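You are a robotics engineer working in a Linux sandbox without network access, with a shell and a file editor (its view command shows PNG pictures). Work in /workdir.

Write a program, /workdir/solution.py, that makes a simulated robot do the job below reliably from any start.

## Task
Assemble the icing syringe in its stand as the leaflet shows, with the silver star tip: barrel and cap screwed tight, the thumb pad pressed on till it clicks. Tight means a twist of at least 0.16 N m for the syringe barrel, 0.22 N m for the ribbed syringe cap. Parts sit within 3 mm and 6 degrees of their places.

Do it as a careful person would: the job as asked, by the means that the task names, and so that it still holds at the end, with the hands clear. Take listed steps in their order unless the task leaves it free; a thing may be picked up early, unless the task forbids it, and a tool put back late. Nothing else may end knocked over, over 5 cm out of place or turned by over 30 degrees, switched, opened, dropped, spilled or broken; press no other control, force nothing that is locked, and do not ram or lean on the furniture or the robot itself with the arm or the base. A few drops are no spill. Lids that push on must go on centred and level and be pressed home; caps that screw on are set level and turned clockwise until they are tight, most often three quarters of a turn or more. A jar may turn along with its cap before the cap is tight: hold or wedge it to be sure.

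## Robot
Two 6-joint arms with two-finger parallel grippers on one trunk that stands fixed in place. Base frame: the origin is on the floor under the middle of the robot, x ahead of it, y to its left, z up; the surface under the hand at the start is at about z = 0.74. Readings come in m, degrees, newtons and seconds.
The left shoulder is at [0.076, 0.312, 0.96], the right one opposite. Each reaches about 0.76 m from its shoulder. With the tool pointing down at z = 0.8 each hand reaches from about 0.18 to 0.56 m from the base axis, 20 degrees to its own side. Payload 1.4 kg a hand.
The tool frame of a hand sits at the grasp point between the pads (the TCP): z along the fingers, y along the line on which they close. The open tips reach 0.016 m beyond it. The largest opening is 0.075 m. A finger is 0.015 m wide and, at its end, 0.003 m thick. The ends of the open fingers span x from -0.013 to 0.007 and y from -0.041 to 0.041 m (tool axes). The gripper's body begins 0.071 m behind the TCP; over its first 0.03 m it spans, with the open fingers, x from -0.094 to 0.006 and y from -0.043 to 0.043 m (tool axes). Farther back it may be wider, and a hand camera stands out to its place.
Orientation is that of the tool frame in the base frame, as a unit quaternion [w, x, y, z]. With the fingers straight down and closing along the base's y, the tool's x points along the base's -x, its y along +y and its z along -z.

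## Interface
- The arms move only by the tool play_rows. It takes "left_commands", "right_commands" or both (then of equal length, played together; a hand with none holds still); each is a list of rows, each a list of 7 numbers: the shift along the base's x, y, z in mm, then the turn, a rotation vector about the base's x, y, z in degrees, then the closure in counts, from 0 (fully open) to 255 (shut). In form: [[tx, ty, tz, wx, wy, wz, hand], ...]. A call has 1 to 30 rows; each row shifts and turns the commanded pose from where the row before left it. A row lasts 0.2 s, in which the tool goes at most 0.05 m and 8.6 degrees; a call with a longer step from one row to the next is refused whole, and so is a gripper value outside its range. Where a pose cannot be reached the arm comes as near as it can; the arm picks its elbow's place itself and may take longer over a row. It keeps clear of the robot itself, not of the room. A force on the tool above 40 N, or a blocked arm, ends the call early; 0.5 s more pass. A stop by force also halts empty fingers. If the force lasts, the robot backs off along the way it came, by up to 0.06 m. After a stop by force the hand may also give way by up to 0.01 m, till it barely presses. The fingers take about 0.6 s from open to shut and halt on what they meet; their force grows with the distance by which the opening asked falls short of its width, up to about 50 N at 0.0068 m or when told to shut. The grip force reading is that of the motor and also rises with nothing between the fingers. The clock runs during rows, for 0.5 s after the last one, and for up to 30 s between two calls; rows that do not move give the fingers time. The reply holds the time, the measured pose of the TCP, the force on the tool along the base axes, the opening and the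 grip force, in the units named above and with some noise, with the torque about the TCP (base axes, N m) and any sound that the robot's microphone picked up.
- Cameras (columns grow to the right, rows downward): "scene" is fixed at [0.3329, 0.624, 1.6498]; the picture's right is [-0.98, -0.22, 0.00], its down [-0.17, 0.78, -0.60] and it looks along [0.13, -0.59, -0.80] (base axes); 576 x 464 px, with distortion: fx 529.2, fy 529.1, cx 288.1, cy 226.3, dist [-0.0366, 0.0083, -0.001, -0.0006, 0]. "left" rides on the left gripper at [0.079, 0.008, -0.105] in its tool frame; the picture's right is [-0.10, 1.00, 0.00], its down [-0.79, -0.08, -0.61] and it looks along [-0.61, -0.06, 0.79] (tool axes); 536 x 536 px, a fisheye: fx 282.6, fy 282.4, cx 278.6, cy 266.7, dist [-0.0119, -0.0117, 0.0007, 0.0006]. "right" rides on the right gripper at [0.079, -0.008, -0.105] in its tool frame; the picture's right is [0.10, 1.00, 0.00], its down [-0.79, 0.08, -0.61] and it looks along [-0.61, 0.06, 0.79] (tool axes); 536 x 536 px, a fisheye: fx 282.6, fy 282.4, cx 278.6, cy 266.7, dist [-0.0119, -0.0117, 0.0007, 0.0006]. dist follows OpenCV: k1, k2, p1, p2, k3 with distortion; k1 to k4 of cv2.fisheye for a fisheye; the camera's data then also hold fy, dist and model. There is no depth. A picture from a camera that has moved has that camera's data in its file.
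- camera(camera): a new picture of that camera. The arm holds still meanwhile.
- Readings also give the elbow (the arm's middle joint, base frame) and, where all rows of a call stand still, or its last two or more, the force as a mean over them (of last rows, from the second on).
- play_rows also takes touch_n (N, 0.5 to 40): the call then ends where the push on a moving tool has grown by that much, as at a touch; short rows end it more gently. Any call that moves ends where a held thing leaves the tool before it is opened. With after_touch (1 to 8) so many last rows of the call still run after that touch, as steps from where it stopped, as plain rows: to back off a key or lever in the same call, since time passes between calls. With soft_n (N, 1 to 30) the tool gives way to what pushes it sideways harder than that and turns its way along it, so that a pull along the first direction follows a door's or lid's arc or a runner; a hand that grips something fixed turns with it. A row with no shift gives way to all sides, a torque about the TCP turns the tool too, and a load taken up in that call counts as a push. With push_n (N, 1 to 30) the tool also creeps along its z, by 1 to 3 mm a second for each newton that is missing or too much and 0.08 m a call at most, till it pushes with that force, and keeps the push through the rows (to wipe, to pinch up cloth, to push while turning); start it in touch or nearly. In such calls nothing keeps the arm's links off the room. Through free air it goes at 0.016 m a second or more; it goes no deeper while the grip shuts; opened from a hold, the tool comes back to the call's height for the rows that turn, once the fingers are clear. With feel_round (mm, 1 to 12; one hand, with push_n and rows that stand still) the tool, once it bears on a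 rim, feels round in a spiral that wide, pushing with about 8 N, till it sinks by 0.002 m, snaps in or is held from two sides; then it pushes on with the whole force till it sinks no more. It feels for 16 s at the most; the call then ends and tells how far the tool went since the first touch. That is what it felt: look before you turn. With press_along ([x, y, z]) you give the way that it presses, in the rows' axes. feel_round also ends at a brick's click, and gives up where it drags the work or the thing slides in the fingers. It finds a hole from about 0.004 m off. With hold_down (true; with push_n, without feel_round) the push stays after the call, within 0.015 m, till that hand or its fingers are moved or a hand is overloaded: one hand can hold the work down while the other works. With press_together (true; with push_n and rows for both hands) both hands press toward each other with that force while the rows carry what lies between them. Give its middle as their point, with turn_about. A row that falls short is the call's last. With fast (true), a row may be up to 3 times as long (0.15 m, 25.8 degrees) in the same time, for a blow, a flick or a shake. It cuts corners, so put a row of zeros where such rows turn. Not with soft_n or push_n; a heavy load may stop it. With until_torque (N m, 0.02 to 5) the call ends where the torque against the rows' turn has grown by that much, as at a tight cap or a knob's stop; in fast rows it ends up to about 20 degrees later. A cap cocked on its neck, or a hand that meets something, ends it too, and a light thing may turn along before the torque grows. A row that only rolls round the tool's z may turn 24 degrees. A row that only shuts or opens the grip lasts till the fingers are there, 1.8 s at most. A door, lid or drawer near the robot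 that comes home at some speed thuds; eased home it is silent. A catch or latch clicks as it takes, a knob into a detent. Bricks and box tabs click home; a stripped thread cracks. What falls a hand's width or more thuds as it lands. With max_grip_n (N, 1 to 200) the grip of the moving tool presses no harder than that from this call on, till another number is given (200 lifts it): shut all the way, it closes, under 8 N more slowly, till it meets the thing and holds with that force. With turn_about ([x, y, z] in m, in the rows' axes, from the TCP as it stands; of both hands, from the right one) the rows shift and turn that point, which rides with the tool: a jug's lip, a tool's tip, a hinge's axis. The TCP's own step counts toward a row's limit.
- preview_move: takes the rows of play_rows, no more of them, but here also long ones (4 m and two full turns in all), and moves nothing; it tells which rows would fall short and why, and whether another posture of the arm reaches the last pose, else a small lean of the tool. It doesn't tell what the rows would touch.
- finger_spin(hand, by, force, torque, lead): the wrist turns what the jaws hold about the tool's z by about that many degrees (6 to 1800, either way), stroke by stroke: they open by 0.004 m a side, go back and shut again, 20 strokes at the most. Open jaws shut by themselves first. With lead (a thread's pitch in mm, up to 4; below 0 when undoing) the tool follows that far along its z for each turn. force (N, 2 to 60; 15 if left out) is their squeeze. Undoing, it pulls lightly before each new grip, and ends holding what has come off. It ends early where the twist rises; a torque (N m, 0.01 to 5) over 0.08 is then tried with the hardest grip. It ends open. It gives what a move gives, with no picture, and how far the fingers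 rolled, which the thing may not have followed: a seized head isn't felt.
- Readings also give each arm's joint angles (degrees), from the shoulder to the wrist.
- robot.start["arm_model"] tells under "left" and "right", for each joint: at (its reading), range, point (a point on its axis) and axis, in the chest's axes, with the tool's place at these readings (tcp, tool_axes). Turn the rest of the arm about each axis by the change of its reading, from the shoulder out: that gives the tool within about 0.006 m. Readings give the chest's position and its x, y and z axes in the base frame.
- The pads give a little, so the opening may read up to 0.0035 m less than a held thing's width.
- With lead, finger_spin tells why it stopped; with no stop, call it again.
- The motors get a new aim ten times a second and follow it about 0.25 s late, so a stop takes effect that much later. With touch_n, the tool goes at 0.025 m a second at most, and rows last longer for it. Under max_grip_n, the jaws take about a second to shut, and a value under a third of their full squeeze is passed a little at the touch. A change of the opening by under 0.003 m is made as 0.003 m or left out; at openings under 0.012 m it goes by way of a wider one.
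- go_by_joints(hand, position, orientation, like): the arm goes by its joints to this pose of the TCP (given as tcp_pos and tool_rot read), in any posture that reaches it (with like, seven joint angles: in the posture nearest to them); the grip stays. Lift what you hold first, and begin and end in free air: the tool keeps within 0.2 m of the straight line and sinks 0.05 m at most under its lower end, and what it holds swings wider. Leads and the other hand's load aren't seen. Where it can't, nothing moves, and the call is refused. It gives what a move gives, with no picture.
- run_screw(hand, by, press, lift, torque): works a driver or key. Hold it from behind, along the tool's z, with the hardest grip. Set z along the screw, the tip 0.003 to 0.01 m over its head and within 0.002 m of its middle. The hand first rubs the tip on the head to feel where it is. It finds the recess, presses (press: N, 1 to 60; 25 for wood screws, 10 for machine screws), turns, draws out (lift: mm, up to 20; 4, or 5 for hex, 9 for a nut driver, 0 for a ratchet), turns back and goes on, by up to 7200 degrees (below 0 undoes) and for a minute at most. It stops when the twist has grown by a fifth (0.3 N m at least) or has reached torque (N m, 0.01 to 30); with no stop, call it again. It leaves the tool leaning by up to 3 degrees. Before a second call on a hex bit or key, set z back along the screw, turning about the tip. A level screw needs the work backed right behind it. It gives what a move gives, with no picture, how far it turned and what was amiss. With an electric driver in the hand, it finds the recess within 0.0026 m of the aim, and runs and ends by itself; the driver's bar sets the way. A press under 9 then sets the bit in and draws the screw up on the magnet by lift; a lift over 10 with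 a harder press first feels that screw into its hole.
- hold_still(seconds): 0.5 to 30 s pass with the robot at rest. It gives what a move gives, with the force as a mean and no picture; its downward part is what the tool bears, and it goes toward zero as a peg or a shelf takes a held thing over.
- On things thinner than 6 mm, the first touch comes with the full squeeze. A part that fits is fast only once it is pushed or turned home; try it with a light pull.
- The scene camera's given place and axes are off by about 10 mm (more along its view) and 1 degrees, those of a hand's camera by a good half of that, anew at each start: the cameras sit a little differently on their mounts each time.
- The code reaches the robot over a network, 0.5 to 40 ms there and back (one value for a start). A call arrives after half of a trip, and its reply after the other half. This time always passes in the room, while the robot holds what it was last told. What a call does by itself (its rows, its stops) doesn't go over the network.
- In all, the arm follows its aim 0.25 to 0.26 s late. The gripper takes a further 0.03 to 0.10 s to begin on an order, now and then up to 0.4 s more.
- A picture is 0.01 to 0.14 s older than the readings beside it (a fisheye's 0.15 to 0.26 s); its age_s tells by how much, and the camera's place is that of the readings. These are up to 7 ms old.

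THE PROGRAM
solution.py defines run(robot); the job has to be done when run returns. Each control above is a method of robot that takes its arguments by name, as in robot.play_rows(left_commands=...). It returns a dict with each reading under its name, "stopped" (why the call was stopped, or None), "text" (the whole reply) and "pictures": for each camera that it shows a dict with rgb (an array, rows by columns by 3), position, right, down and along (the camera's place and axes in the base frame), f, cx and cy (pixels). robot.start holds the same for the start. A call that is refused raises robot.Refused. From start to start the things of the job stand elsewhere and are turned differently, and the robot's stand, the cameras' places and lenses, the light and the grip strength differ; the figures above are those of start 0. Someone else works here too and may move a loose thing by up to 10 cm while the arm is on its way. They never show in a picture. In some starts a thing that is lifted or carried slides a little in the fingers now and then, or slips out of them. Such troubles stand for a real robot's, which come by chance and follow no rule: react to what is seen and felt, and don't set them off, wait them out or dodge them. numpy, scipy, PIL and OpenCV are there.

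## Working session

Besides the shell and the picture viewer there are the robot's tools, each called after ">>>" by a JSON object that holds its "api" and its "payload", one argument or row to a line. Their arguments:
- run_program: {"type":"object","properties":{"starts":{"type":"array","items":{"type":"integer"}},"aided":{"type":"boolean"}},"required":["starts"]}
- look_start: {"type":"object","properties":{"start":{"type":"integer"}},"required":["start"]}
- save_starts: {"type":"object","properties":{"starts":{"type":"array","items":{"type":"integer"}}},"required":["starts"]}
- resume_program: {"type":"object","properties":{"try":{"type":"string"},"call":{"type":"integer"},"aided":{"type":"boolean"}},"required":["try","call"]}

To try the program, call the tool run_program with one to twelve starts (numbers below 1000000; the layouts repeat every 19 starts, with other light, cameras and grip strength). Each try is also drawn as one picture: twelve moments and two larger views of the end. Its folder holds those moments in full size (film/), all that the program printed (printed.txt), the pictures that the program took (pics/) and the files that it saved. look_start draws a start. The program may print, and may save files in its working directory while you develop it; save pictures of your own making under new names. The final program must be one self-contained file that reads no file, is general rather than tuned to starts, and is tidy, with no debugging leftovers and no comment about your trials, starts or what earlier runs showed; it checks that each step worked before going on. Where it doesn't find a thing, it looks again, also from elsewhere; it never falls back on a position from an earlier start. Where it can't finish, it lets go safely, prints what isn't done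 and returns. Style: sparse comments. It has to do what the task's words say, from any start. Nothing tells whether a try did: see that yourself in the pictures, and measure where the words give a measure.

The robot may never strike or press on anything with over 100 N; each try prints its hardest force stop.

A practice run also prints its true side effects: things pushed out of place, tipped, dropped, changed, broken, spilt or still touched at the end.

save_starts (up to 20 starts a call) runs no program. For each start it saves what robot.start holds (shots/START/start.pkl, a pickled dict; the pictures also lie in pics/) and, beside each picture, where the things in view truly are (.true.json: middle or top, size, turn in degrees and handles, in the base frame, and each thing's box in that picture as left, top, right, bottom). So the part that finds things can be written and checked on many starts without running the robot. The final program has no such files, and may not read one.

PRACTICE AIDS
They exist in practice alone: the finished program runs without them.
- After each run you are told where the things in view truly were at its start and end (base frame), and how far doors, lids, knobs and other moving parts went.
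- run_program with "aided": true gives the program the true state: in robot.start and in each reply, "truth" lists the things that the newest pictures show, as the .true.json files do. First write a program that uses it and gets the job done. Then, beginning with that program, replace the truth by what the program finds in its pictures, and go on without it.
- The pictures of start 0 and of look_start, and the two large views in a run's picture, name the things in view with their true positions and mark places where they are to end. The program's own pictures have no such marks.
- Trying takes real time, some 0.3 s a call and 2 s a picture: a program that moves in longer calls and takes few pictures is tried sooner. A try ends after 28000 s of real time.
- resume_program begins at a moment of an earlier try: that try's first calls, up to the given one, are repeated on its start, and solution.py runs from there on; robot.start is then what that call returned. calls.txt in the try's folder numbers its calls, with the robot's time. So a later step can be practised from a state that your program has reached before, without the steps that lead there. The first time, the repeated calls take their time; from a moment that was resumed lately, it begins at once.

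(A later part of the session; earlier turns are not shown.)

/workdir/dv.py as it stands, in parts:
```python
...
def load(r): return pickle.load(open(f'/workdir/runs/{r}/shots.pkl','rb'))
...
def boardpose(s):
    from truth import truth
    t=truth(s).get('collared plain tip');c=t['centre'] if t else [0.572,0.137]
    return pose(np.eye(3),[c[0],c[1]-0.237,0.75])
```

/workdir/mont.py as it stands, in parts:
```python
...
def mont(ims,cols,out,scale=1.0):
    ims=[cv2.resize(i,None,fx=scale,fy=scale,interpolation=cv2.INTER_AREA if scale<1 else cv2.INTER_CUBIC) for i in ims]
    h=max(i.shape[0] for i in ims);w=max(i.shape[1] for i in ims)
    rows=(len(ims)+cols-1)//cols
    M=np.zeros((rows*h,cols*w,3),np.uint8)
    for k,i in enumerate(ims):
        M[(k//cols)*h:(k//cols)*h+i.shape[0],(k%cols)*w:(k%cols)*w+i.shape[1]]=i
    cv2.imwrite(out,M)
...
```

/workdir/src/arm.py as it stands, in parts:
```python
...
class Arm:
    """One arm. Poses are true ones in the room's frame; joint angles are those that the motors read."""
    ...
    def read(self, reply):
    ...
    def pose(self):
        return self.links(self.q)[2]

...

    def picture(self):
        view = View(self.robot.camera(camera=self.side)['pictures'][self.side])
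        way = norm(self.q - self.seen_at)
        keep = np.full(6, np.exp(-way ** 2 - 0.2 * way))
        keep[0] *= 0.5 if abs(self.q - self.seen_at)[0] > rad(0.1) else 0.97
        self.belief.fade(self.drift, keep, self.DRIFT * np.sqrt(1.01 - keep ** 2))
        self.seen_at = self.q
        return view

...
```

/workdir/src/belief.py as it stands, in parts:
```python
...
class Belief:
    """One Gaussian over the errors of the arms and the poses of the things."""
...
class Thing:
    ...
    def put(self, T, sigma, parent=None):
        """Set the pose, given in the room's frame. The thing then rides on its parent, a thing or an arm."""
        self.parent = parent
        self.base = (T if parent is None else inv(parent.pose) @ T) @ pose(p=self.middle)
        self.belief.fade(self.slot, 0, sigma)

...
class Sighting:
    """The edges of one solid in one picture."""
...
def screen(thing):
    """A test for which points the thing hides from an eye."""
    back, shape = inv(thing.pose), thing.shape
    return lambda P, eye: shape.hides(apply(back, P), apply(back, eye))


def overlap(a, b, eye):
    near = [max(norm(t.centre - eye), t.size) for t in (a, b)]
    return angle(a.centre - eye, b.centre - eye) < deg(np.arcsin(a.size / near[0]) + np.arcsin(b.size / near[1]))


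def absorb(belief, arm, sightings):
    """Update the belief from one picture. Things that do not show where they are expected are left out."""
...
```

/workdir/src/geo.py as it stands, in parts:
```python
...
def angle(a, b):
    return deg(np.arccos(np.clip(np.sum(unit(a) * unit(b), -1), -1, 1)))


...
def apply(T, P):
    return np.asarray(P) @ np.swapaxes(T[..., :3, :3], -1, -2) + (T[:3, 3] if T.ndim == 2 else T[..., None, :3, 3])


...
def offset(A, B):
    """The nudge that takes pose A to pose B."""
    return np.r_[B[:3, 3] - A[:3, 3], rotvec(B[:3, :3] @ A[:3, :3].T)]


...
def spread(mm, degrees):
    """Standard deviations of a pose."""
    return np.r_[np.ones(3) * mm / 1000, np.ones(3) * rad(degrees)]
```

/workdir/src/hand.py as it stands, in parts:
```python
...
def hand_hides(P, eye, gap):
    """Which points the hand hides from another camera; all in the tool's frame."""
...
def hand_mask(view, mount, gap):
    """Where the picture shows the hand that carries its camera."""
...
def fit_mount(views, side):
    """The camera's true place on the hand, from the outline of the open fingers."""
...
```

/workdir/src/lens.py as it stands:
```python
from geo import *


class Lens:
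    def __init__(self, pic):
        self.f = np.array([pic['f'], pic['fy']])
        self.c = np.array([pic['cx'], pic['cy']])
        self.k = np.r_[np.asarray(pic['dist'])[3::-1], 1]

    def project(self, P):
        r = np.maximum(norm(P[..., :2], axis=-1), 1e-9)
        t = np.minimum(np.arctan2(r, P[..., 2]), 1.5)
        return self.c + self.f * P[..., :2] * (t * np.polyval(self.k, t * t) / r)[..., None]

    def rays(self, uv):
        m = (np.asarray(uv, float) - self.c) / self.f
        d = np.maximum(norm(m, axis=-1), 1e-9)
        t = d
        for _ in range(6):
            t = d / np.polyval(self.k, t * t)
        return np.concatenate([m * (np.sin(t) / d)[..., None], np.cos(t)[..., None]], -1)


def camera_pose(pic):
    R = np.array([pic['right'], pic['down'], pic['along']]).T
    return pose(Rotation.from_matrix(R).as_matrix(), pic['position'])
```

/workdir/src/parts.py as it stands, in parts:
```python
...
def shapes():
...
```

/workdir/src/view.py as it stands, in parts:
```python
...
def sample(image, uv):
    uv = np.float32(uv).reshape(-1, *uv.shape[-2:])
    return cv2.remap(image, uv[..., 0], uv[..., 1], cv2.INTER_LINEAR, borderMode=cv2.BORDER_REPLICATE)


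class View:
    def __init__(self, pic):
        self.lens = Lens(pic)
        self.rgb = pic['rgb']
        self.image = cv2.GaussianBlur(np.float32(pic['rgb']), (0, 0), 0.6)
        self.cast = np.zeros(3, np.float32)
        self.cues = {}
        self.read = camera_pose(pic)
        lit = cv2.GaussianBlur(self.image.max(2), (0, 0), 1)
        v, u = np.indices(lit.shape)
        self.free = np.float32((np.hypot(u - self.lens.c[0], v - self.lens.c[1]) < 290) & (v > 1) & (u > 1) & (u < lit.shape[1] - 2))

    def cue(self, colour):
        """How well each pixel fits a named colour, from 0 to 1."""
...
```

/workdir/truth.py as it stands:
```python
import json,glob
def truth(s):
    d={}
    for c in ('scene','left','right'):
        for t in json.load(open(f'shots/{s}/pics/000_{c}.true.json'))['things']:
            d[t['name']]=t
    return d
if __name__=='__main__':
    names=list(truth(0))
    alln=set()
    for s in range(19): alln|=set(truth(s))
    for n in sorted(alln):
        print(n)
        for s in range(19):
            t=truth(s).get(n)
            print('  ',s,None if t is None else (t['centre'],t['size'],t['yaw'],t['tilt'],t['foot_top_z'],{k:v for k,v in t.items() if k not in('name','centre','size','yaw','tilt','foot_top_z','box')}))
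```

View /workdir/start0/pics/000_scene.png

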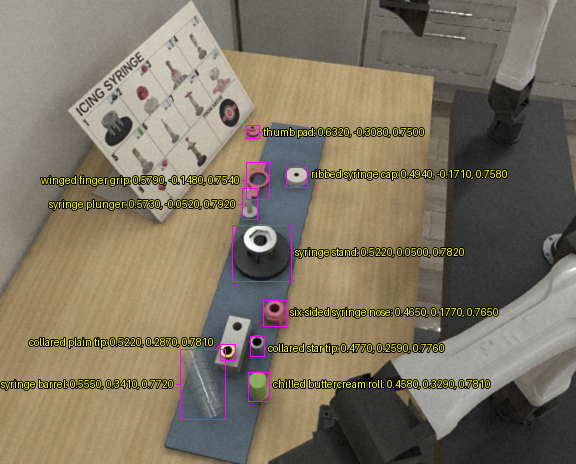

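```bash
cd /workdir; cat mont.py; python truth.py | cut -c1-200 | head -250; ls v | head -80
```

```text
import sys,cv2,numpy as np
def mont(ims,cols,out,scale=1.0):
    ims=[cv2.resize(i,None,fx=scale,fy=scale,interpolation=cv2.INTER_AREA if scale<1 else cv2.INTER_CUBIC) for i in ims]
    h=max(i.shape[0] for i in ims);w=max(i.shape[1] for i in ims)
    rows=(len(ims)+cols-1)//cols
    M=np.zeros((rows*h,cols*w,3),np.uint8)
    for k,i in enumerate(ims):
        M[(k//cols)*h:(k//cols)*h+i.shape[0],(k%cols)*w:(k%cols)*w+i.shape[1]]=i
    cv2.imwrite(out,M)
if __name__=='__main__':
    out=sys.argv[1];cols=int(sys.argv[2]);sc=float(sys.argv[3])
    mont([cv2.imread(f) for f in sys.argv[4:]],cols,out,sc)
chilled buttercream roll
   0 ([0.458, 0.329, 0.781], [0.032, 0.032, 0.062], 102.0, 0, [0.75, 0.812], {})
   1 ([0.562, 0.369, 0.781], [0.032, 0.032, 0.062], -111.0, 0, [0.75, 0.812], {})
   2 ([0.519, 0.369, 0.771], [0.032, 0.032, 0.062], -7.0, 0, [0.74, 0.802], {})
   3 ([0.458, 0.353, 0.781], [0.032, 0.032, 0.062], -37.0, 0, [0.75, 0.812], {})
   4 ([0.481, 0.187, 0.781], [0.032, 0.032, 0.062], -4.0, 0, [0.75, 0.812], {})
   5 ([0.589, 0.328, 0.781], [0.032, 0.032, 0.062], 180.0, 0, [0.75, 0.812], {})
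   6 ([0.55, 0.274, 0.781], [0.032, 0.032, 0.062], -130.0, 0, [0.75, 0.812], {})
   7 ([0.589, 0.387, 0.756], [0.032, 0.032, 0.062], 90.0, 90, [0.736, 0.776], {})
   8 ([0.549, 0.349, 0.781], [0.032, 0.032, 0.062], 118.0, 0, [0.75, 0.812], {})
   9 ([0.552, 0.464, 0.771], [0.032, 0.032, 0.062], 88.0, 0, [0.74, 0.802], {})
   10 ([0.553, 0.345, 0.781], [0.032, 0.032, 0.062], 116.0, 0, [0.75, 0.812], {})
   11 ([0.543, 0.422, 0.771], [0.032, 0.032, 0.062], 102.0, 0, [0.74, 0.802], {})
   12 ([0.543, 0.235, 0.781], [0.032, 0.032, 0.062], 118.0, 0, [0.75, 0.812], {})
   13 ([0.466, 0.479, 0.781], [0.032, 0.032, 0.062], -60.0, 0, [0.75, 0.812], {})
   14 ([0.63, 0.347, 0.756], [0.032, 0.032, 0.062], 91.0, 90, [0.74, 0.772], {})
   15 ([0.507, 0.498, 0.756], [0.032, 0.032, 0.062], 179.0, 90, [0.734, 0.778], {})
   16 ([0.46, 0.241, 0.781], [0.032, 0.032, 0.062], -129.0, 0, [0.75, 0.812], {})
   17 ([0.588, 0.312, 0.756], [0.032, 0.032, 0.062], -90.0, 90, [0.734, 0.778], {})
   18 ([0.542, 0.275, 0.781], [0.032, 0.032, 0.062], 146.0, 0, [0.75, 0.812], {})
collared plain tip
   0 ([0.522, 0.287, 0.781], [0.024, 0.024, 0.053], -90.0, 0, [0.754, 0.807], {})
   1 ([0.522, 0.237, 0.781], [0.024, 0.024, 0.053], -90.0, 0, [0.754, 0.807], {})
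   2 ([0.522, 0.187, 0.781], [0.024, 0.024, 0.053], -90.0, 0, [0.754, 0.807], {})
   3 ([0.522, 0.237, 0.781], [0.024, 0.024, 0.053], -90.0, 0, [0.754, 0.807], {})
   4 ([0.522, 0.137, 0.781], [0.024, 0.024, 0.053], -90.0, 0, [0.754, 0.807], {})
   5 ([0.522, 0.237, 0.781], [0.024, 0.024, 0.053], -90.0, 0, [0.754, 0.807], {})
   6 None
   7 ([0.472, 0.237, 0.781], [0.024, 0.024, 0.053], -90.0, 0, [0.754, 0.807], {})
   8 ([0.522, 0.237, 0.781], [0.024, 0.024, 0.053], -90.0, 0, [0.754, 0.807], {})
   9 ([0.472, 0.287, 0.781], [0.024, 0.024, 0.053], -90.0, 0, [0.754, 0.807], {})
   10 ([0.572, 0.187, 0.781], [0.024, 0.024, 0.053], -90.0, 0, [0.754, 0.807], {})
   11 ([0.522, 0.237, 0.781], [0.024, 0.024, 0.053], -90.0, 0, [0.754, 0.807], {})
   12 ([0.522, 0.137, 0.781], [0.024, 0.024, 0.053], -90.0, 0, [0.754, 0.807], {})
   13 ([0.522, 0.337, 0.781], [0.024, 0.024, 0.053], -90.0, 0, [0.754, 0.807], {})
   14 ([0.522, 0.237, 0.781], [0.024, 0.024, 0.053], -90.0, 0, [0.754, 0.807], {})
   15 ([0.522, 0.287, 0.781], [0.024, 0.024, 0.053], -90.0, 0, [0.754, 0.807], {})
   16 ([0.522, 0.187, 0.781], [0.024, 0.024, 0.053], -90.0, 0, [0.754, 0.807], {})
   17 ([0.472, 0.187, 0.781], [0.024, 0.024, 0.053], -90.0, 0, [0.754, 0.807], {})
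   18 ([0.522, 0.137, 0.781], [0.024, 0.024, 0.053], -90.0, 0, [0.754, 0.807], {})
collared star tip
   0 ([0.477, 0.259, 0.776], [0.024, 0.024, 0.053], -77.0, 0, [0.75, 0.803], {})
   1 ([0.477, 0.221, 0.776], [0.024, 0.024, 0.053], 9.0, 0, [0.75, 0.803], {})
   2 ([0.485, 0.127, 0.776], [0.024, 0.024, 0.053], -13.0, 0, [0.75, 0.803], {})
   3 ([0.439, 0.16, 0.766], [0.024, 0.024, 0.053], 114.0, 0, [0.74, 0.793], {})
   4 ([0.574, 0.129, 0.776], [0.024, 0.024, 0.053], -22.0, 0, [0.75, 0.803], {})
   5 ([0.476, 0.062, 0.776], [0.024, 0.024, 0.053], -38.0, 0, [0.75, 0.803], {})
   6 ([0.511, 0.097, 0.776], [0.024, 0.024, 0.053], 53.0, 0, [0.75, 0.803], {})
   7 ([0.395, 0.327, 0.766], [0.024, 0.024, 0.053], 176.0, 0, [0.74, 0.793], {})
   8 ([0.47, 0.109, 0.776], [0.024, 0.024, 0.053], 100.0, 0, [0.75, 0.803], {})
   9 ([0.421, 0.306, 0.776], [0.024, 0.024, 0.053], -140.0, 0, [0.75, 0.803], {})
   10 ([0.61, 0.205, 0.776], [0.024, 0.024, 0.053], -13.0, 0, [0.75, 0.803], {})
   11 ([0.489, 0.185, 0.776], [0.024, 0.024, 0.053], 22.0, 0, [0.75, 0.803], {})
   12 ([0.619, 0.094, 0.749], [0.024, 0.024, 0.053], 89.0, 82, [0.729, 0.769], {})
   13 ([0.619, 0.197, 0.749], [0.024, 0.024, 0.053], -128.0, 82, [0.732, 0.766], {})
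   14 ([0.482, 0.143, 0.776], [0.024, 0.024, 0.053], -132.0, 0, [0.75, 0.803], {})
   15 ([0.406, 0.335, 0.749], [0.024, 0.024, 0.053], 82.0, 82, [0.729, 0.769], {})
   16 ([0.599, 0.048, 0.766], [0.024, 0.024, 0.053], -5.0, 0, [0.74, 0.793], {})
   17 ([0.392, 0.271, 0.766], [0.024, 0.024, 0.053], -6.0, 0, [0.74, 0.793], {})
   18 ([0.44, 0.271, 0.766], [0.024, 0.024, 0.053], 25.0, 0, [0.74, 0.793], {})
ribbed syringe cap
   0 ([0.494, -0.171, 0.758], [0.049, 0.049, 0.017], -167.0, 0, [0.75, 0.767], {})
   1 ([0.522, -0.3, 0.758], [0.049, 0.049, 0.017], -90.0, 0, [0.75, 0.767], {})
   2 ([0.59, -0.465, 0.754], [0.049, 0.049, 0.017], -15.0, 13, [0.738, 0.77], {})
   3 ([0.516, -0.333, 0.758], [0.049, 0.049, 0.017], 118.0, 0, [0.75, 0.767], {})
   4 ([0.586, -0.471, 0.758], [0.049, 0.049, 0.017], -93.0, 0, [0.75, 0.767], {})
   5 ([0.581, -0.349, 0.758], [0.049, 0.049, 0.017], 88.0, 0, [0.75, 0.767], {})
   6 ([0.572, -0.4, 0.758], [0.049, 0.049, 0.017], -90.0, 0, [0.75, 0.767], {})
   7 ([0.472, -0.3, 0.758], [0.049, 0.049, 0.017], -90.0, 0, [0.75, 0.767], {})
   8 ([0.59, -0.375, 0.758], [0.049, 0.049, 0.017], -113.0, 0, [0.75, 0.767], {})
   9 ([0.551, -0.293, 0.756], [0.049, 0.049, 0.017], -79.0, 19, [0.739, 0.773], {})
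   10 ([0.488, -0.391, 0.755], [0.049, 0.049, 0.017], -35.0, 16, [0.737, 0.773], {})
   11 ([0.558, -0.315, 0.758], [0.049, 0.049, 0.017], -45.0, 0, [0.75, 0.767], {})
   12 ([0.522, -0.4, 0.758], [0.049, 0.049, 0.017], -90.0, 0, [0.75, 0.767], {})
   13 ([0.534, -0.236, 0.758], [0.049, 0.049, 0.017], -22.0, 0, [0.75, 0.767], {})
   14 ([0.514, -0.322, 0.758], [0.049, 0.049, 0.017], 139.0, 0, [0.75, 0.767], {})
   15 ([0.581, -0.257, 0.758], [0.049, 0.049, 0.017], -142.0, 0, [0.75, 0.767], {})
   16 ([0.556, -0.353, 0.758], [0.049, 0.049, 0.017], -17.0, 0, [0.75, 0.767], {})
   17 ([0.539, -0.26, 0.758], [0.049, 0.049, 0.017], 160.0, 0, [0.75, 0.767], {})
   18 ([0.486, -0.373, 0.758], [0.049, 0.049, 0.017], -112.0, 0, [0.75, 0.767], {})
six-sided syringe nose
   0 ([0.465, 0.177, 0.765], [0.04, 0.046, 0.03], 93.0, 0, [0.75, 0.78], {})
   1 ([0.573, 0.199, 0.765], [0.04, 0.046, 0.03], 12.0, 0, [0.75, 0.78], {})
   2 ([0.557, 0.078, 0.765], [0.04, 0.046, 0.03], 31.0, 0, [0.75, 0.78], {})
   3 ([0.568, 0.138, 0.765], [0.04, 0.046, 0.03], 51.0, 0, [0.75, 0.78], {})
   4 ([0.465, 0.011, 0.765], [0.04, 0.046, 0.03], -111.0, 0, [0.75, 0.78], {})
   5 ([0.522, 0.115, 0.765], [0.04, 0.046, 0.03], -90.0, 0, [0.75, 0.78], {})
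   6 ([0.484, 0.183, 0.76], [0.04, 0.046, 0.03], -179.0, 17, [0.74, 0.781], {})
   7 ([0.383, 0.22, 0.76], [0.04, 0.046, 0.03], -3.0, 16, [0.74, 0.78], {})
   8 ([0.577, 0.14, 0.765], [0.04, 0.046, 0.03], -59.0, 0, [0.75, 0.78], {})
   9 ([0.386, 0.197, 0.761], [0.04, 0.046, 0.03], 3.0, 18, [0.74, 0.781], {})
   10 ([0.48, 0.19, 0.76], [0.04, 0.046, 0.03], 115.0, 15, [0.737, 0.782], {})
   11 ([0.485, 0.115, 0.765], [0.04, 0.046, 0.03], 32.0, 0, [0.75, 0.78], {})
   12 ([0.557, -0.043, 0.765], [0.04, 0.046, 0.03], -77.0, 0, [0.75, 0.78], {})
   13 ([0.591, 0.27, 0.765], [0.04, 0.046, 0.03], -168.0, 0, [0.75, 0.78], {})
   14 ([0.438, 0.228, 0.761], [0.04, 0.046, 0.03], 60.0, 19, [0.737, 0.785], {})
   15 ([0.442, 0.283, 0.762], [0.04, 0.046, 0.03], 87.0, 21, [0.74, 0.785], {})
   16 ([0.462, 0.115, 0.765], [0.04, 0.046, 0.03], -138.0, 0, [0.75, 0.78], {})
   17 ([0.408, 0.12, 0.765], [0.04, 0.046, 0.03], -11.0, 0, [0.75, 0.78], {})
   18 ([0.587, 0.155, 0.765], [0.04, 0.046, 0.03], -6.0, 0, [0.75, 0.78], {})
syringe barrel
   0 ([0.555, 0.341, 0.772], [0.044, 0.044, 0.112], 132.0, 90, [0.75, 0.794], {})
   1 ([0.46, 0.32, 0.772], [0.044, 0.044, 0.112], 109.0, 90, [0.75, 0.794], {})
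   2 ([0.457, 0.281, 0.772], [0.044, 0.044, 0.112], -90.0, 90, [0.75, 0.794], {})
   3 ([0.545, 0.291, 0.772], [0.044, 0.044, 0.112], 47.0, 90, [0.75, 0.794], {})
   4 ([0.687, 0.352, 0.762], [0.044, 0.044, 0.112], -157.0, 90, [0.738, 0.786], {})
   5 ([0.503, 0.381, 0.772], [0.044, 0.044, 0.112], -112.0, 90, [0.75, 0.794], {})
   6 ([0.629, 0.321, 0.769], [0.044, 0.044, 0.112], 142.0, 82, [0.738, 0.8], {})
   7 ([0.467, 0.417, 0.769], [0.044, 0.044, 0.112], 130.0, 100, [0.735, 0.803], {})
   8 ([0.47, 0.297, 0.772], [0.044, 0.044, 0.112], -34.0, 90, [0.75, 0.794], {})
   9 ([0.553, 0.392, 0.77], [0.044, 0.044, 0.112], -1.0, 82, [0.735, 0.804], {})
   10 ([0.612, 0.463, 0.762], [0.044, 0.044, 0.112], -73.0, 90, [0.731, 0.793], {})
   11 ([0.581, 0.353, 0.772], [0.044, 0.044, 0.112], -144.0, 90, [0.75, 0.794], {})
   12 ([0.469, 0.21, 0.772], [0.044, 0.044, 0.112], -97.0, 90, [0.747, 0.796], {})
   13 ([0.55, 0.456, 0.772], [0.044, 0.044, 0.112], 139.0, 90, [0.748, 0.796], {})
   14 ([0.487, 0.379, 0.772], [0.044, 0.044, 0.112], -46.0, 90, [0.747, 0.796], {})
   15 ([0.588, 0.361, 0.772], [0.044, 0.044, 0.112], -133.0, 90, [0.75, 0.794], {})
   16 ([0.581, 0.325, 0.772], [0.044, 0.044, 0.112], 5.0, 90, [0.75, 0.794], {})
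   17 ([0.461, 0.378, 0.768], [0.044, 0.044, 0.112], 129.0, 99, [0.735, 0.801], {})
   18 ([0.507, 0.199, 0.772], [0.044, 0.044, 0.112], -169.0, 90, [0.75, 0.794], {})
syringe leaflet
   0 None
   1 None
   2 ([0.763, -0.245, 0.873], [0.42, 0.193, 0.265], -92.0, 0, [0.74, 1.005], {})
   3 None
   4 None
   5 None
   6 None
   7 None
   8 None
   9 None
   10 None
   11 None
   12 None
   13 None
   14 None
   15 None
   16 None
   17 None
   18 None
syringe parts board
   0 None
   1 None
   2 ([0.522, -0.05, 0.763], [0.8, 0.14, 0.046], -90.0, 0, [0.74, 0.786], {})
   3 ([0.522, 0.0, 0.763], [0.8, 0.14, 0.046], -90.0, 0, [0.74, 0.786], {})
   4 ([0.522, -0.1, 0.763], [0.8, 0.14, 0.046], -90.0, 0, [0.74, 0.786], {})
   5 ([0.522, 0.0, 0.763], [0.8, 0.14, 0.046], -90.0, 0, [0.74, 0.786], {})
   6 None
   7 ([0.472, 0.0, 0.763], [0.8, 0.14, 0.046], -90.0, 0, [0.74, 0.786], {})
   8 ([0.522, 0.0, 0.763], [0.8, 0.14, 0.046], -90.0, 0, [0.74, 0.786], {})
   9 None
   10 None
   11 None
   12 None
   13 ([0.522, 0.1, 0.763], [0.8, 0.14, 0.046], -90.0, 0, [0.74, 0.786], {})
   14 ([0.522, 0.0, 0.763], [0.8, 0.14, 0.046], -90.0, 0, [0.74, 0.786], {})
   15 None
   16 ([0.522, -0.05, 0.763], [0.8, 0.14, 0.046], -90.0, 0, [0.74, 0.786], {})
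   17 ([0.472, -0.05, 0.763], [0.8, 0.14, 0.046], -90.0, 0, [0.74, 0.786], {})
   18 ([0.522, -0.1, 0.763], [0.8, 0.14, 0.046], -90.0, 0, [0.74, 0.786], {})
syringe plunger
   0 ([0.573, -0.052, 0.792], [0.033, 0.033, 0.084], 80.0, 0, [0.75, 0.834], {})
   1 ([0.515, -0.355, 0.792], [0.033, 0.033, 0.084], 176.0, 0, [0.75, 0.834], {})
   2 ([0.382, -0.202, 0.751], [0.033, 0.033, 0.084], 107.0, 99, [0.723, 0.779], {})
   3 ([0.637, -0.107, 0.766], [0.033, 0.033, 0.084], 111.0, 75, [0.733, 0.799], {})
   4 ([0.553, -0.195, 0.792], [0.033, 0.033, 0.084], 52.0, 0, [0.75, 0.834], {})
   5 ([0.552, -0.108, 0.792], [0.033, 0.033, 0.084], -43.0, 0, [0.75, 0.834], {})
   6 ([0.638, -0.204, 0.792], [0.033, 0.033, 0.084], -35.0, 0, [0.75, 0.834], {})
   7 ([0.6, -0.282, 0.773], [0.033, 0.033, 0.084], -157.0, 61, [0.736, 0.81], {})
   8 ([0.564, -0.11, 0.792], [0.033, 0.033, 0.084], -69.0, 0, [0.75, 0.834], {})
   9 ([0.472, -0.065, 0.792], [0.033, 0.033, 0.084], -90.0, 0, [0.75, 0.834], {})
   10 ([0.536, -0.095, 0.792], [0.033, 0.033, 0.084], 20.0, 0, [0.75, 0.834], {})
   11 ([0.582, -0.178, 0.792], [0.033, 0.033, 0.084], 106.0, 0, [0.75, 0.834], {})
   12 ([0.637, -0.417, 0.751], [0.033, 0.033, 0.084], 97.0, 99, [0.722, 0.78], {})
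   13 ([0.379, 0.275, 0.751], [0.033, 0.033, 0.084], 79.0, 99, [0.722, 0.78], {})
   14 ([0.499, -0.12, 0.792], [0.033, 0.033, 0.084], 22.0, 0, [0.75, 0.834], {})
   15 ([0.582, -0.053, 0.792], [0.033, 0.033, 0.084], -46.0, 0, [0.75, 0.834], {})
   16 ([0.58, 0.144, 0.792], [0.033, 0.033, 0.084], -56.0, 0, [0.75, 0.834], {})
   17 ([0.502, -0.193, 0.792], [0.033, 0.033, 0.084], -31.0, 0, [0.75, 0.834], {})
   18 ([0.554, -0.208, 0.792], [0.033, 0.033, 0.084], -110.0, 0, [0.75, 0.834], {})
syringe stand
   0 ([0.522, 0.05, 0.782], [0.12, 0.12, 0.064], -90.0, 0, [0.75, 0.814], {})
   1 ([0.507, 0.015, 0.782], [0.12, 0.12, 0.064], -179.0, 0, [0.75, 0.814], {})
   2 ([0.522, -0.05, 0.782], [0.12, 0.12, 0.064], -90.0, 0, [0.75, 0.814], {})
   3 ([0.546, 0.006, 0.782], [0.12, 0.12, 0.064], 11.0, 0, [0.75, 0.814], {})
   4 ([0.522, -0.1, 0.782], [0.12, 0.12, 0.064], -90.0, 0, [0.75, 0.814], {})
   5 ([0.587, -0.005, 0.782], [0.12, 0.12, 0.064], 83.0, 0, [0.75, 0.814], {})
   6 ([0.524, -0.106, 0.782], [0.12, 0.12, 0.064], 89.0, 0, [0.75, 0.814], {})
   7 ([0.558, 0.001, 0.78], [0.12, 0.12, 0.064], -100.0, 8, [0.739, 0.821], {})
   8 ([0.522, 0.0, 0.782], [0.12, 0.12, 0.064], -90.0, 0, [0.75, 0.814], {})
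   9 ([0.533, 0.055, 0.782], [0.12, 0.12, 0.064], -15.0, 0, [0.75, 0.814], {})
   10 ([0.515, 0.023, 0.782], [0.12, 0.12, 0.064], -157.0, 0, [0.75, 0.814], {})
   11 ([0.568, -0.007, 0.782], [0.12, 0.12, 0.064], -178.0, 0, [0.75, 0.814], {})
   12 ([0.504, -0.154, 0.782], [0.12, 0.12, 0.064], 101.0, 0, [0.75, 0.814], {})
   13 ([0.502, 0.077, 0.782], [0.12, 0.12, 0.064], 85.0, 0, [0.75, 0.814], {})
   14 ([0.533, 0.01, 0.782], [0.12, 0.12, 0.064], -1.0, 0, [0.75, 0.814], {})
   15 ([0.522, 0.05, 0.782], [0.12, 0.12, 0.064], -90.0, 0, [0.75, 0.814], {})
   16 ([0.608, -0.046, 0.78], [0.12, 0.12, 0.064], -80.0, 8, [0.739, 0.821], {})
   17 ([0.559, 0.056, 0.78], [0.12, 0.12, 0.064], -47.0, 8, [0.736, 0.823], {})
   18 ([0.522, -0.1, 0.782], [0.12, 0.12, 0.064], -90.0, 0, [0.75, 0.814], {})
thumb pad
   0 ([0.632, -0.308, 0.75], [0.032, 0.032, 0.02], 34.0, 180, [0.74, 0.76], {})
   1 ([0.59, -0.324, 0.76], [0.032, 0.032, 0.02], -45.0, 0, [0.75, 0.77], {})
   2 ([0.436, -0.313, 0.75], [0.032, 0.032, 0.02], 123.0, 0, [0.74, 0.76], {})
   3 ([0.59, -0.323, 0.76], [0.032, 0.032, 0.02], 154.0, 0, [0.75, 0.77], {})
   4 ([0.435, -0.429, 0.75], [0.032, 0.032, 0.02], 12.0, 0, [0.74, 0.76], {})
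   5 ([0.522, -0.372, 0.76], [0.032, 0.032, 0.02], -90.0, 0, [0.75, 0.77], {})
   6 ([0.608, -0.541, 0.75], [0.032, 0.032, 0.02], -35.0, 180, [0.74, 0.76], {})
   7 ([0.478, -0.411, 0.751], [0.032, 0.032, 0.02], 11.0, 3, [0.739, 0.762], {})
   8 ([0.477, -0.115, 0.76], [0.032, 0.032, 0.02], -25.0, 0, [0.75, 0.77], {})
   9 ([0.411, -0.099, 0.76], [0.032, 0.032, 0.02], -68.0, 0, [0.75, 0.77], {})
   10 ([0.63, -0.465, 0.753], [0.032, 0.032, 0.02], 159.0, 53, [0.729, 0.777], {})
   11 ([0.52, -0.198, 0.76], [0.032, 0.032, 0.02], -115.0, 0, [0.75, 0.77], {})
   12 ([0.435, -0.405, 0.75], [0.032, 0.032, 0.02], 54.0, 0, [0.74, 0.76], {})
   13 ([0.545, -0.314, 0.751], [0.032, 0.032, 0.02], -28.0, 3, [0.739, 0.762], {})
   14 ([0.563, -0.396, 0.76], [0.032, 0.032, 0.02], 170.0, 0, [0.75, 0.77], {})
   15 ([0.584, -0.362, 0.751], [0.032, 0.032, 0.02], 75.0, 3, [0.739, 0.762], {})
   16 ([0.44, -0.339, 0.751], [0.032, 0.032, 0.02], -118.0, 3, [0.739, 0.762], {})
   17 ([0.499, -0.42, 0.76], [0.032, 0.032, 0.02], 73.0, 0, [0.75, 0.77], {})
   18 ([0.59, -0.478, 0.76], [0.032, 0.032, 0.02], -127.0, 0, [0.75, 0.77], {})
winged finger grip
   0 ([0.579, -0.148, 0.754], [0.106, 0.051, 0.009], -88.0, 0, [0.75, 0.759], {})
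   1 ([0.559, -0.204, 0.754], [0.106, 0.051, 0.009], -79.0, 0, [0.75, 0.759], {})
   2 ([0.547, -0.251, 0.754], [0.106, 0.051, 0.009], -30.0, 0, [0.75, 0.759], {})
   3 ([0.461, -0.224, 0.754], [0.106, 0.051, 0.009], -59.0, 0, [0.75, 0.759], {})
   4 ([0.522, -0.303, 0.754], [0.106, 0.051, 0.009], -30.0, 0, [0.75, 0.759], {})
   5 ([0.459, -0.202, 0.754], [0.106, 0.051, 0.009], 128.0, 0, [0.75, 0.759], {})
   6 ([0.496, -0.291, 0.753], [0.106, 0.051, 0.009], -79.0, 19, [0.737, 0.768], {})
   7 ([0.491, -0.194, 0.754], [0.106, 0.051, 0.009], -31.0, 0, [0.75, 0.759], {})
   8 ([0.473, -0.185, 0.754], [0.106, 0.051, 0.009], -12.0, 0, [0.75, 0.759], {})
   9 ([0.415, -0.206, 0.754], [0.106, 0.051, 0.009], -63.0, 0, [0.75, 0.759], {})
   10 ([0.572, -0.253, 0.754], [0.106, 0.051, 0.009], -30.0, 0, [0.75, 0.759], {})
   11 ([0.437, -0.218, 0.751], [0.106, 0.051, 0.009], -105.0, 15, [0.737, 0.765], {})
   12 ([0.522, -0.303, 0.754], [0.106, 0.051, 0.009], -30.0, 0, [0.75, 0.759], {})
   13 ([0.45, -0.058, 0.754], [0.106, 0.051, 0.009], -86.0, 23, [0.739, 0.77], {})
   14 ([0.522, -0.203, 0.754], [0.106, 0.051, 0.009], -30.0, 0, [0.75, 0.759], {})
   15 ([0.463, -0.224, 0.754], [0.106, 0.051, 0.009], -30.0, 0, [0.75, 0.759], {})
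   16 ([0.479, -0.241, 0.754], [0.106, 0.051, 0.009], -144.0, 0, [0.75, 0.759], {})
   17 ([0.403, -0.227, 0.754], [0.106, 0.051, 0.009], 103.0, 0, [0.75, 0.759], {})
   18 ([0.487, -0.259, 0.754], [0.106, 0.051, 0.009], -81.0, 0, [0.75, 0.759], {})
a.png
b.png
c.png
d.png
```

```bash
cd /workdir; cat > sv.py <<'E'
import sys,pickle
sys.path[:0]=['/workdir/src']
import numpy as np,cv2
from mont import mont
def survey(s): return pickle.load(open(f'/workdir/runs/{"011" if s<10 else "012"}_start{s}/survey.pkl','rb'))
if __name__=='__main__':
    m,o=survey(int(sys.argv[1]))
    mont([cv2.rotate(p['rgb'][...,::-1].copy(),cv2.ROTATE_180) for _,_,p in o],5,'v/a.png',0.72)
E
python sv.py 7; cat runs/011_start7/printed.txt | tail -30; cat shots/7/pics/000_scene.true.json | head -60
```

```text
[ 0.19  0.33 -0.62 -0.19  0.12 -0.2 ]
[-0.21  0.04  0.28 -0.11 -0.11  0.3 ]
[-0.32 -0.92  1.51 -0.47  0.15  0.23]
[-0.2   0.05  0.01 -0.75  0.1   0.14]
[-0.12 -0.18 -0.23 -0.39 -0.13 -0.1 ]
[ 0.31  0.51 -0.1   0.03  0.   -0.3 ]
[-0.06 -0.23  0.21  0.24 -0.24  0.07]
[-0.23 -0.12 -0.17 -0.16 -0.22 -0.24]
{"time_s": 0.0, "things": [{"name": "syringe stand", "centre": [0.558, 0.001, 0.78], "size": [0.12, 0.12, 0.064], "yaw": -100.0, "tilt": 8, "foot_top_z": [0.739, 0.821], "box": [244, 208, 270, 256]}, {"name": "six-sided syringe nose", "centre": [0.383, 0.22, 0.76], "size": [0.04, 0.046, 0.03], "yaw": -3.0, "tilt": 16, "foot_top_z": [0.74, 0.78], "box": [244, 338, 268, 364]}, {"name": "collared star tip", "centre": [0.395, 0.327, 0.766], "size": [0.024, 0.024, 0.053], "yaw": 176.0, "tilt": 0, "foot_top_z": [0.74, 0.793], "box": [202, 374, 215, 393]}, {"name": "chilled buttercream roll", "centre": [0.589, 0.387, 0.756], "size": [0.032, 0.032, 0.062], "yaw": 90.0, "tilt": 90, "foot_top_z": [0.736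, 0.776], "box": [106, 328, 137, 359]}, {"name": "syringe plunger", "centre": [0.6, -0.282, 0.773], "size": [0.033, 0.033, 0.084], "yaw": -157.0, "tilt": 61, "foot_top_z": [0.736, 0.81], "box": [325, 135, 352, 166]}, {"name": "winged finger grip", "centre": [0.491, -0.194, 0.754], "size": [0.106, 0.051, 0.009], "yaw": -31.0, "tilt": 0, "foot_top_z": [0.75, 0.759], "box": [337, 180, 359, 217]}, {"name": "syringe barrel", "centre": [0.467, 0.417, 0.769], "size": [0.044, 0.044, 0.112], "yaw": 130.0, "tilt": 100, "foot_top_z": [0.735, 0.803], "box": [119, 361, 176, 428]}, {"name": "ribbed syringe cap", "centre": [0.472, -0.3, 0.758], "size": [0.049, 0.049, 0.017], "yaw": -90.0, "tilt": 0, "foot_top_z": [0.75, 0.767], "box": [371, 166, 393, 186]}, {"name": "thumb pad", "centre": [0.478, -0.411, 0.751], "size": [0.032, 0.032, 0.02], "yaw": 11.0, "tilt": 3, "foot_top_z": [0.739, 0.762], "box": [400, 144, 414, 157]}, {"name": "collared plain tip", "centre": [0.472, 0.237, 0.781], "size": [0.024, 0.024, 0.053], "yaw": -90.0, "tilt": 0, "foot_top_z": [0.754, 0.807], "box": [209, 312, 222, 326]}, {"name": "syringe parts board", "centre": [0.472, 0.0, 0.763], "size": [0.8, 0.14, 0.046], "yaw": -90.0, "tilt": 0, "foot_top_z": [0.74, 0.786], "box": [132, 142, 428, 415]}]}
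```

View /workdir/v/a.png

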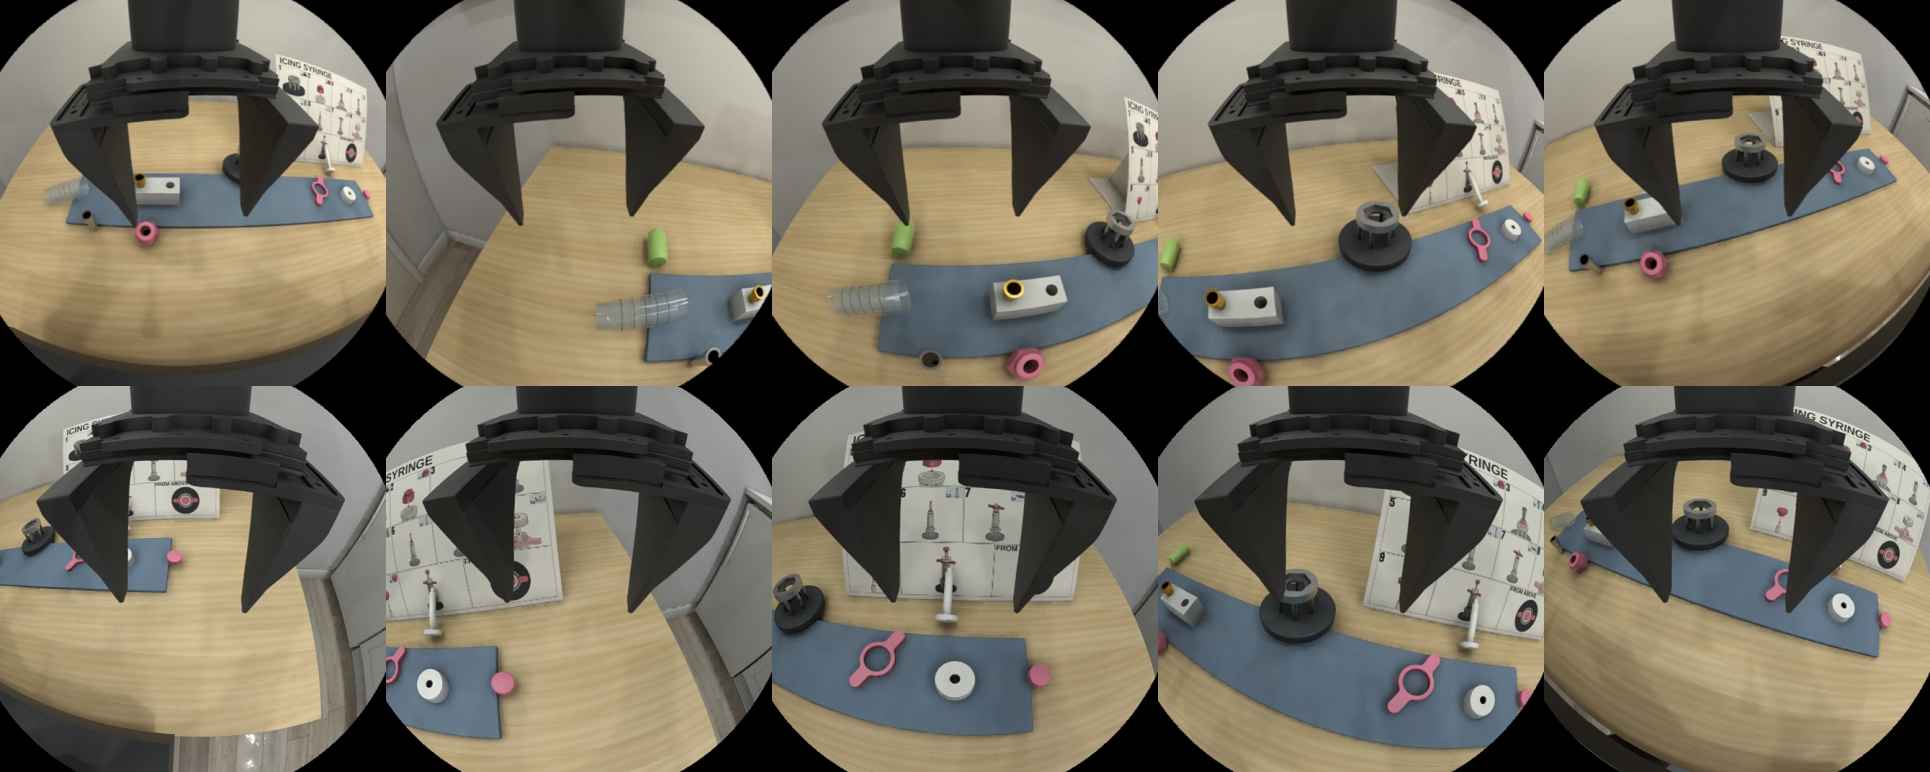

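```bash
cd /workdir; cat > src/scene.py <<'E'
from arm import *

WOOD = np.float32([5.13, 5.0, 4.74])


def grid(*axes):
    return np.stack(np.meshgrid(*axes, indexing='ij'), -1).reshape(-1, len(axes))


class Scene:
    def __init__(self, robot):
        self.belief = Belief()
        self.arms = [Arm(robot, side, self.belief) for side in ('left', 'right')]
        self.things = {name: Thing(name, shape, self.belief) for name, shape in shapes().items()}
        views = [self.calibrate(arm, View(robot.start['pictures'][arm.side])) for arm in self.arms]
        self.find_board(views)
        for arm, view in zip(self.arms, views):
            self.see(arm, view)

    def __getitem__(self, name):
        return self.things[name]

    def other(self, arm):
        return self.arms[arm is self.arms[0]]

    def calibrate(self, arm, view):
        """Find the camera's place on the hand, and its colour cast from the bare table."""
        arm.mount = fit_mount([view], arm.side)
        self.prepare(arm, view)
        uv = view.project(grid(np.arange(0.27, 0.38, 0.005), np.arange(-0.45, 0.45, 0.01), [TABLE]))
        seen = sample(view.free, uv)[0] > 0.99
        arm.cast = view.cast = np.median(np.log(sample(view.image, uv)[0][seen] + 12), 0) - WOOD
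        return view

    def prepare(self, arm, view):
        view.cast, view.pose = arm.cast, arm.pose @ arm.mount
        view.free *= 1 - hand_mask(view, arm.mount, arm.gap)
        return view

    def find_board(self, views):
        P = grid(np.arange(-0.125, 0.13, 0.025), np.arange(-0.4875, 0.5, 0.025), [0])
        sign = np.where((abs(P[:, 0]) < 0.07) & (abs(P[:, 1]) < 0.4), 1, -1)
        places = grid(np.arange(0.38, 0.68, 0.01), np.arange(-0.25, 0.25, 0.01), [BOARD])
        score = sum(sample((v.cue('blue') - v.cue('wood')) * v.free, v.project(places[:, None] + P)) @ sign for v in views)
        T = pose(p=places[np.argmax(score)])
        self['board'].put(T, spread(np.array([30, 30, 0]), np.array([0, 0, 0.3])))
        for name in ('table', 'block', 'plain tip'):
            self[name].put(T, spread(0, 0), self['board'])

    def see(self, arm, view):
        """Correct the belief with one picture."""
        other, eye = self.other(arm), view.pose[:3, 3]
        back = inv(other.pose)
        hand = lambda P, eye: hand_hides(apply(back, P), apply(back, eye), other.gap)
        things = [t for t in self.things.values() if t.known]
        things = [t for t in things if angle(t.centre - eye, view.pose[:3, 2]) < 62 + deg(t.size / norm(t.centre - eye))]
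        solid = [t for t in things if not t.shape.clear and t.name != 'table']
        sightings = [Sighting(view, t, [screen(s) for s in solid if s is not t and overlap(s, t, eye)] + [hand])
                     for t in things]
        absorb(self.belief, arm, sightings)
        view.pose, view.sightings = arm.pose @ arm.mount, {s.thing.name: s for s in sightings}
        return view
E
python - <<'E'
import re
p='src/view.py';s=open(p).read()
s=s.replace("        self.read = camera_pose(pic)\n        lit = cv2.GaussianBlur(self.image.max(2), (0, 0), 1)\n        v, u = np.indices(lit.shape)\n        self.free = np.float32((np.hypot(u - self.lens.c[0], v - self.lens.c[1]) < 290) & (v > 1) & (u > 1) & (u < lit.shape[1] - 2))\n",
"""        v, u = np.indices(self.image.shape[:2])
        self.free = np.float32(np.hypot(u - self.lens.c[0], v - self.lens.c[1]) < 290)
        self.free[:2] = self.free[-2:] = self.free[:, :2] = self.free[:, -2:] = 0

    def project(self, P):
        return self.lens.project(apply(inv(self.pose), P))
""")
open(p,'w').write(s)
p='src/arm.py';s=open(p).read()
s=s.replace("""    def picture(self):
        view = View(self.robot.camera(camera=self.side)['pictures'][self.side])
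        way""","""    def picture(self):
        view = View(self.robot.camera(camera=self.side)['pictures'][self.side])
        way""")
open(p,'w').write(s)
E
cat > off.py <<'E'
"offline replay of survey pictures"
import sys,pickle,time
sys.path[:0]=['/workdir/src','/workdir']
from scene import *
from sv import survey
from truth import truth
from mont import mont
class Fake:
    def __init__(s,n):
        s.start=pickle.load(open(f'/workdir/shots/{n}/start.pkl','rb'))
        s.model,s.out=survey(n)
        for side,q,pic in s.out[::5]: s.start['pictures'][side]=pic
    def camera(s,camera): return {'pictures':{camera:s.pic}}
def overlay(view,sc=1):
    im=cv2.resize(view.rgb[...,::-1],None,fx=sc,fy=sc,interpolation=cv2.INTER_CUBIC)
    for n,s in view.sightings.items():
        if s.eye is None or not len(s.points[0]): continue
        uv=view.project(apply(s.thing.pose,s.points[0]))
        for u,v in uv: cv2.circle(im,(int((u+.5)*sc),int((v+.5)*sc)),0,(0,255,0) if s.score>.3 else (0,0,255),-1)
    return cv2.rotate(im,cv2.ROTATE_180)
def replay(n,S=None):
    r=Fake(n);S=Scene(r);views=[]
    for side,q,pic in r.out:
        a=S.arms[side=='right'];a.q=q;r.pic=pic
        v=S.see(a,S.prepare(a,a.picture()));v.arm=a;v.q=q;v.board=S['board'].pose;views.append(v)
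    return S,views
if __name__=='__main__':
    from dv import boardpose
    for n in map(int,sys.argv[1:]):
        t=time.time();S,views=replay(n)
        print(n,round(time.time()-t,1),np.round(offset(boardpose(n),S['board'].pose)*[1e3,1e3,1e3,57,57,57],1),' '.join('%.1f/%.1f'%(v.sightings['board'].score,v.sightings['block'].score if 'block' in v.sightings else 0) for v in views),np.round(S.arms[0].cast,2),np.round(S.arms[1].cast,2))
    ims=[]
    for v in views:
        v.pose=S['board'].pose@inv(v.board)@v.pose;ims.append(overlay(v))
    mont(ims,4,'v/a.png')
E
export OMP_NUM_THREADS=1; python off.py 0 1 2 3 4 5 6 8 9 10 11 12 13 14 15 16 17 18 7
```

```text
0 2.5 [ 0.4 -1.7  0.   0.   0.  -0. ] 0.7/0.0 0.7/0.7 0.7/0.8 0.8/0.8 0.7/0.7 0.7/0.7 0.8/0.0 0.8/0.0 0.7/0.6 0.6/0.5 [0.05 0.04 0.02] [0.04 0.03 0.01]
1 2.4 [-5.1 -0.6  0.   0.   0.  -0.1] 0.7/0.0 0.7/0.9 0.7/0.8 0.7/0.8 0.7/0.6 0.7/0.8 0.8/0.0 0.8/0.0 0.8/0.8 0.7/0.0 [ 0.01 -0.01 -0.04] [0.14 0.14 0.12]
2 2.2 [ 4.7  0.3  0.   0.   0.  -0.1] 0.7/0.7 0.6/0.7 0.7/0.8 0.8/0.8 0.7/0.7 0.8/0.7 0.8/0.0 0.8/0.3 0.8/0.8 0.7/1.0 [0.06 0.08 0.08] [-0.08 -0.08 -0.1 ]
3 3.0 [ 3.2 -2.2  0.   0.   0.  -0.2] 0.7/0.9 0.7/0.9 0.7/0.9 0.7/0.9 0.6/0.8 0.7/0.8 0.8/0.0 0.7/0.0 0.7/0.9 0.6/0.0 [0.17 0.15 0.18] [0.09 0.07 0.12]
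4 2.6 [ 7.5 -1.4  0.   0.   0.  -0.1] 0.7/0.6 0.5/0.4 0.7/0.8 0.8/0.9 0.8/0.9 0.8/0.9 0.8/0.0 0.7/0.8 0.8/0.9 0.7/0.8 [-0.04 -0.07 -0.14] [-0.07 -0.14 -0.24]
5 2.6 [-4.4 -4.   0.   0.   0.  -0.1] 0.7/0.9 0.7/0.9 0.7/0.9 0.7/0.9 0.7/0.9 0.7/0.8 0.8/0.0 0.7/0.0 0.7/0.8 0.6/0.0 [0.2  0.13 0.1 ] [0.22 0.2  0.18]
6 2.4 [-8.7 -0.5  0.   0.   0.  -0.1] 0.7/0.7 0.6/0.7 0.6/0.8 0.6/0.8 0.6/0.8 0.6/0.8 0.8/0.0 0.8/0.9 0.7/0.8 0.7/0.0 [0.19 0.18 0.15] [0.24 0.24 0.22]
8 3.1 [-8.7  4.7  0.   0.   0.   0. ] 0.7/0.7 0.6/0.8 0.7/0.8 0.7/0.8 0.7/0.9 0.7/0.8 0.8/0.0 0.7/0.0 0.7/0.8 0.7/0.9 [-0.05 -0.02 -0.02] [0.09 0.06 0.02]
9 2.6 [ 1.4 -4.   0.   0.   0.  -0.1] 0.6/0.6 0.8/0.8 0.7/0.9 0.7/0.9 0.7/0.8 0.7/0.8 0.8/0.0 0.7/0.0 0.7/0.9 0.7/0.9 [0.16 0.12 0.09] [0.11 0.13 0.12]
10 2.4 [0.2 0.9 0.  0.  0.  0. ] 0.6/0.0 0.6/0.9 0.6/0.9 0.7/0.9 0.6/0.9 0.6/0.8 0.8/0.0 0.8/0.5 0.7/0.8 0.7/0.5 [0.24 0.23 0.24] [0.17 0.17 0.19]
11 2.6 [ 0.8 -1.1  0.   0.   0.  -0. ] 0.7/0.4 0.6/0.8 0.7/0.8 0.7/0.8 0.7/0.8 0.7/0.4 0.8/0.0 0.7/0.0 0.8/0.7 0.7/0.7 [ 0.02 -0.09 -0.16] [-0.05 -0.05 -0.04]
12 2.7 [-0.9  4.6  0.   0.   0.   0.2] 0.8/0.9 0.7/0.7 0.7/0.9 0.8/0.9 0.8/0.9 0.6/0.8 0.9/0.0 0.8/0.7 0.7/0.9 0.7/0.6 [ 0.05  0.02 -0.04] [0.34 0.27 0.21]
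13 2.6 [-0.8  4.   0.   0.   0.   0.1] 0.7/0.8 0.7/0.9 0.7/0.9 0.8/0.9 0.7/0.9 0.6/0.0 0.7/0.0 0.7/0.0 0.7/0.8 0.7/0.8 [0.09 0.07 0.05] [0.14 0.11 0.1 ]
14 2.8 [-14.6  -0.6   0.    0.    0.   -0. ] 0.8/0.8 0.6/0.8 0.7/0.9 0.8/0.9 0.7/0.9 0.8/0.8 0.8/0.0 0.8/0.5 0.8/0.8 0.7/0.0 [0.02 0.01 0.01] [0.17 0.15 0.15]
15 2.6 [-1.5  2.6  0.   0.   0.  -0. ] 0.8/0.0 0.8/0.9 0.8/0.9 0.8/0.9 0.7/0.8 0.6/0.0 0.7/0.0 0.7/0.0 0.7/0.8 0.6/0.9 [0.07 0.07 0.07] [ 0.03 -0.   -0.02]
16 2.9 [-13.7   0.3   0.    0.    0.   -0.1] 0.7/0.8 0.5/0.7 0.7/0.8 0.7/0.9 0.6/0.9 0.7/0.9 0.7/0.0 0.6/0.1 0.6/0.9 0.7/0.0 [0.25 0.23 0.2 ] [0.2  0.18 0.12]
17 2.7 [-0.1 -1.7  0.   0.   0.  -0.1] 0.7/0.8 0.6/0.6 0.7/0.8 0.7/0.9 0.7/0.8 0.5/0.8 0.8/0.0 0.7/0.0 0.7/0.9 0.7/0.9 [-0.01 -0.1  -0.16] [-0.11 -0.13 -0.15]
18 2.6 [ 4.9  1.5  0.   0.   0.  -0.1] 0.8/0.9 0.3/0.4 0.7/0.9 0.7/0.9 0.7/0.9 0.7/0.9 0.8/0.0 0.8/0.7 0.7/0.8 0.7/0.7 [-0.01 -0.01 -0.05] [-0.04 -0.04 -0.05]
7 2.6 [-3.7 -2.1  0.   0.   0.  -0.1] 0.8/0.9 0.6/0.7 0.7/0.9 0.8/0.9 0.8/0.9 0.7/0.0 0.8/0.0 0.8/0.0 0.8/0.8 0.7/0.9 [0.18 0.19 0.19] [0.16 0.2  0.21]
```

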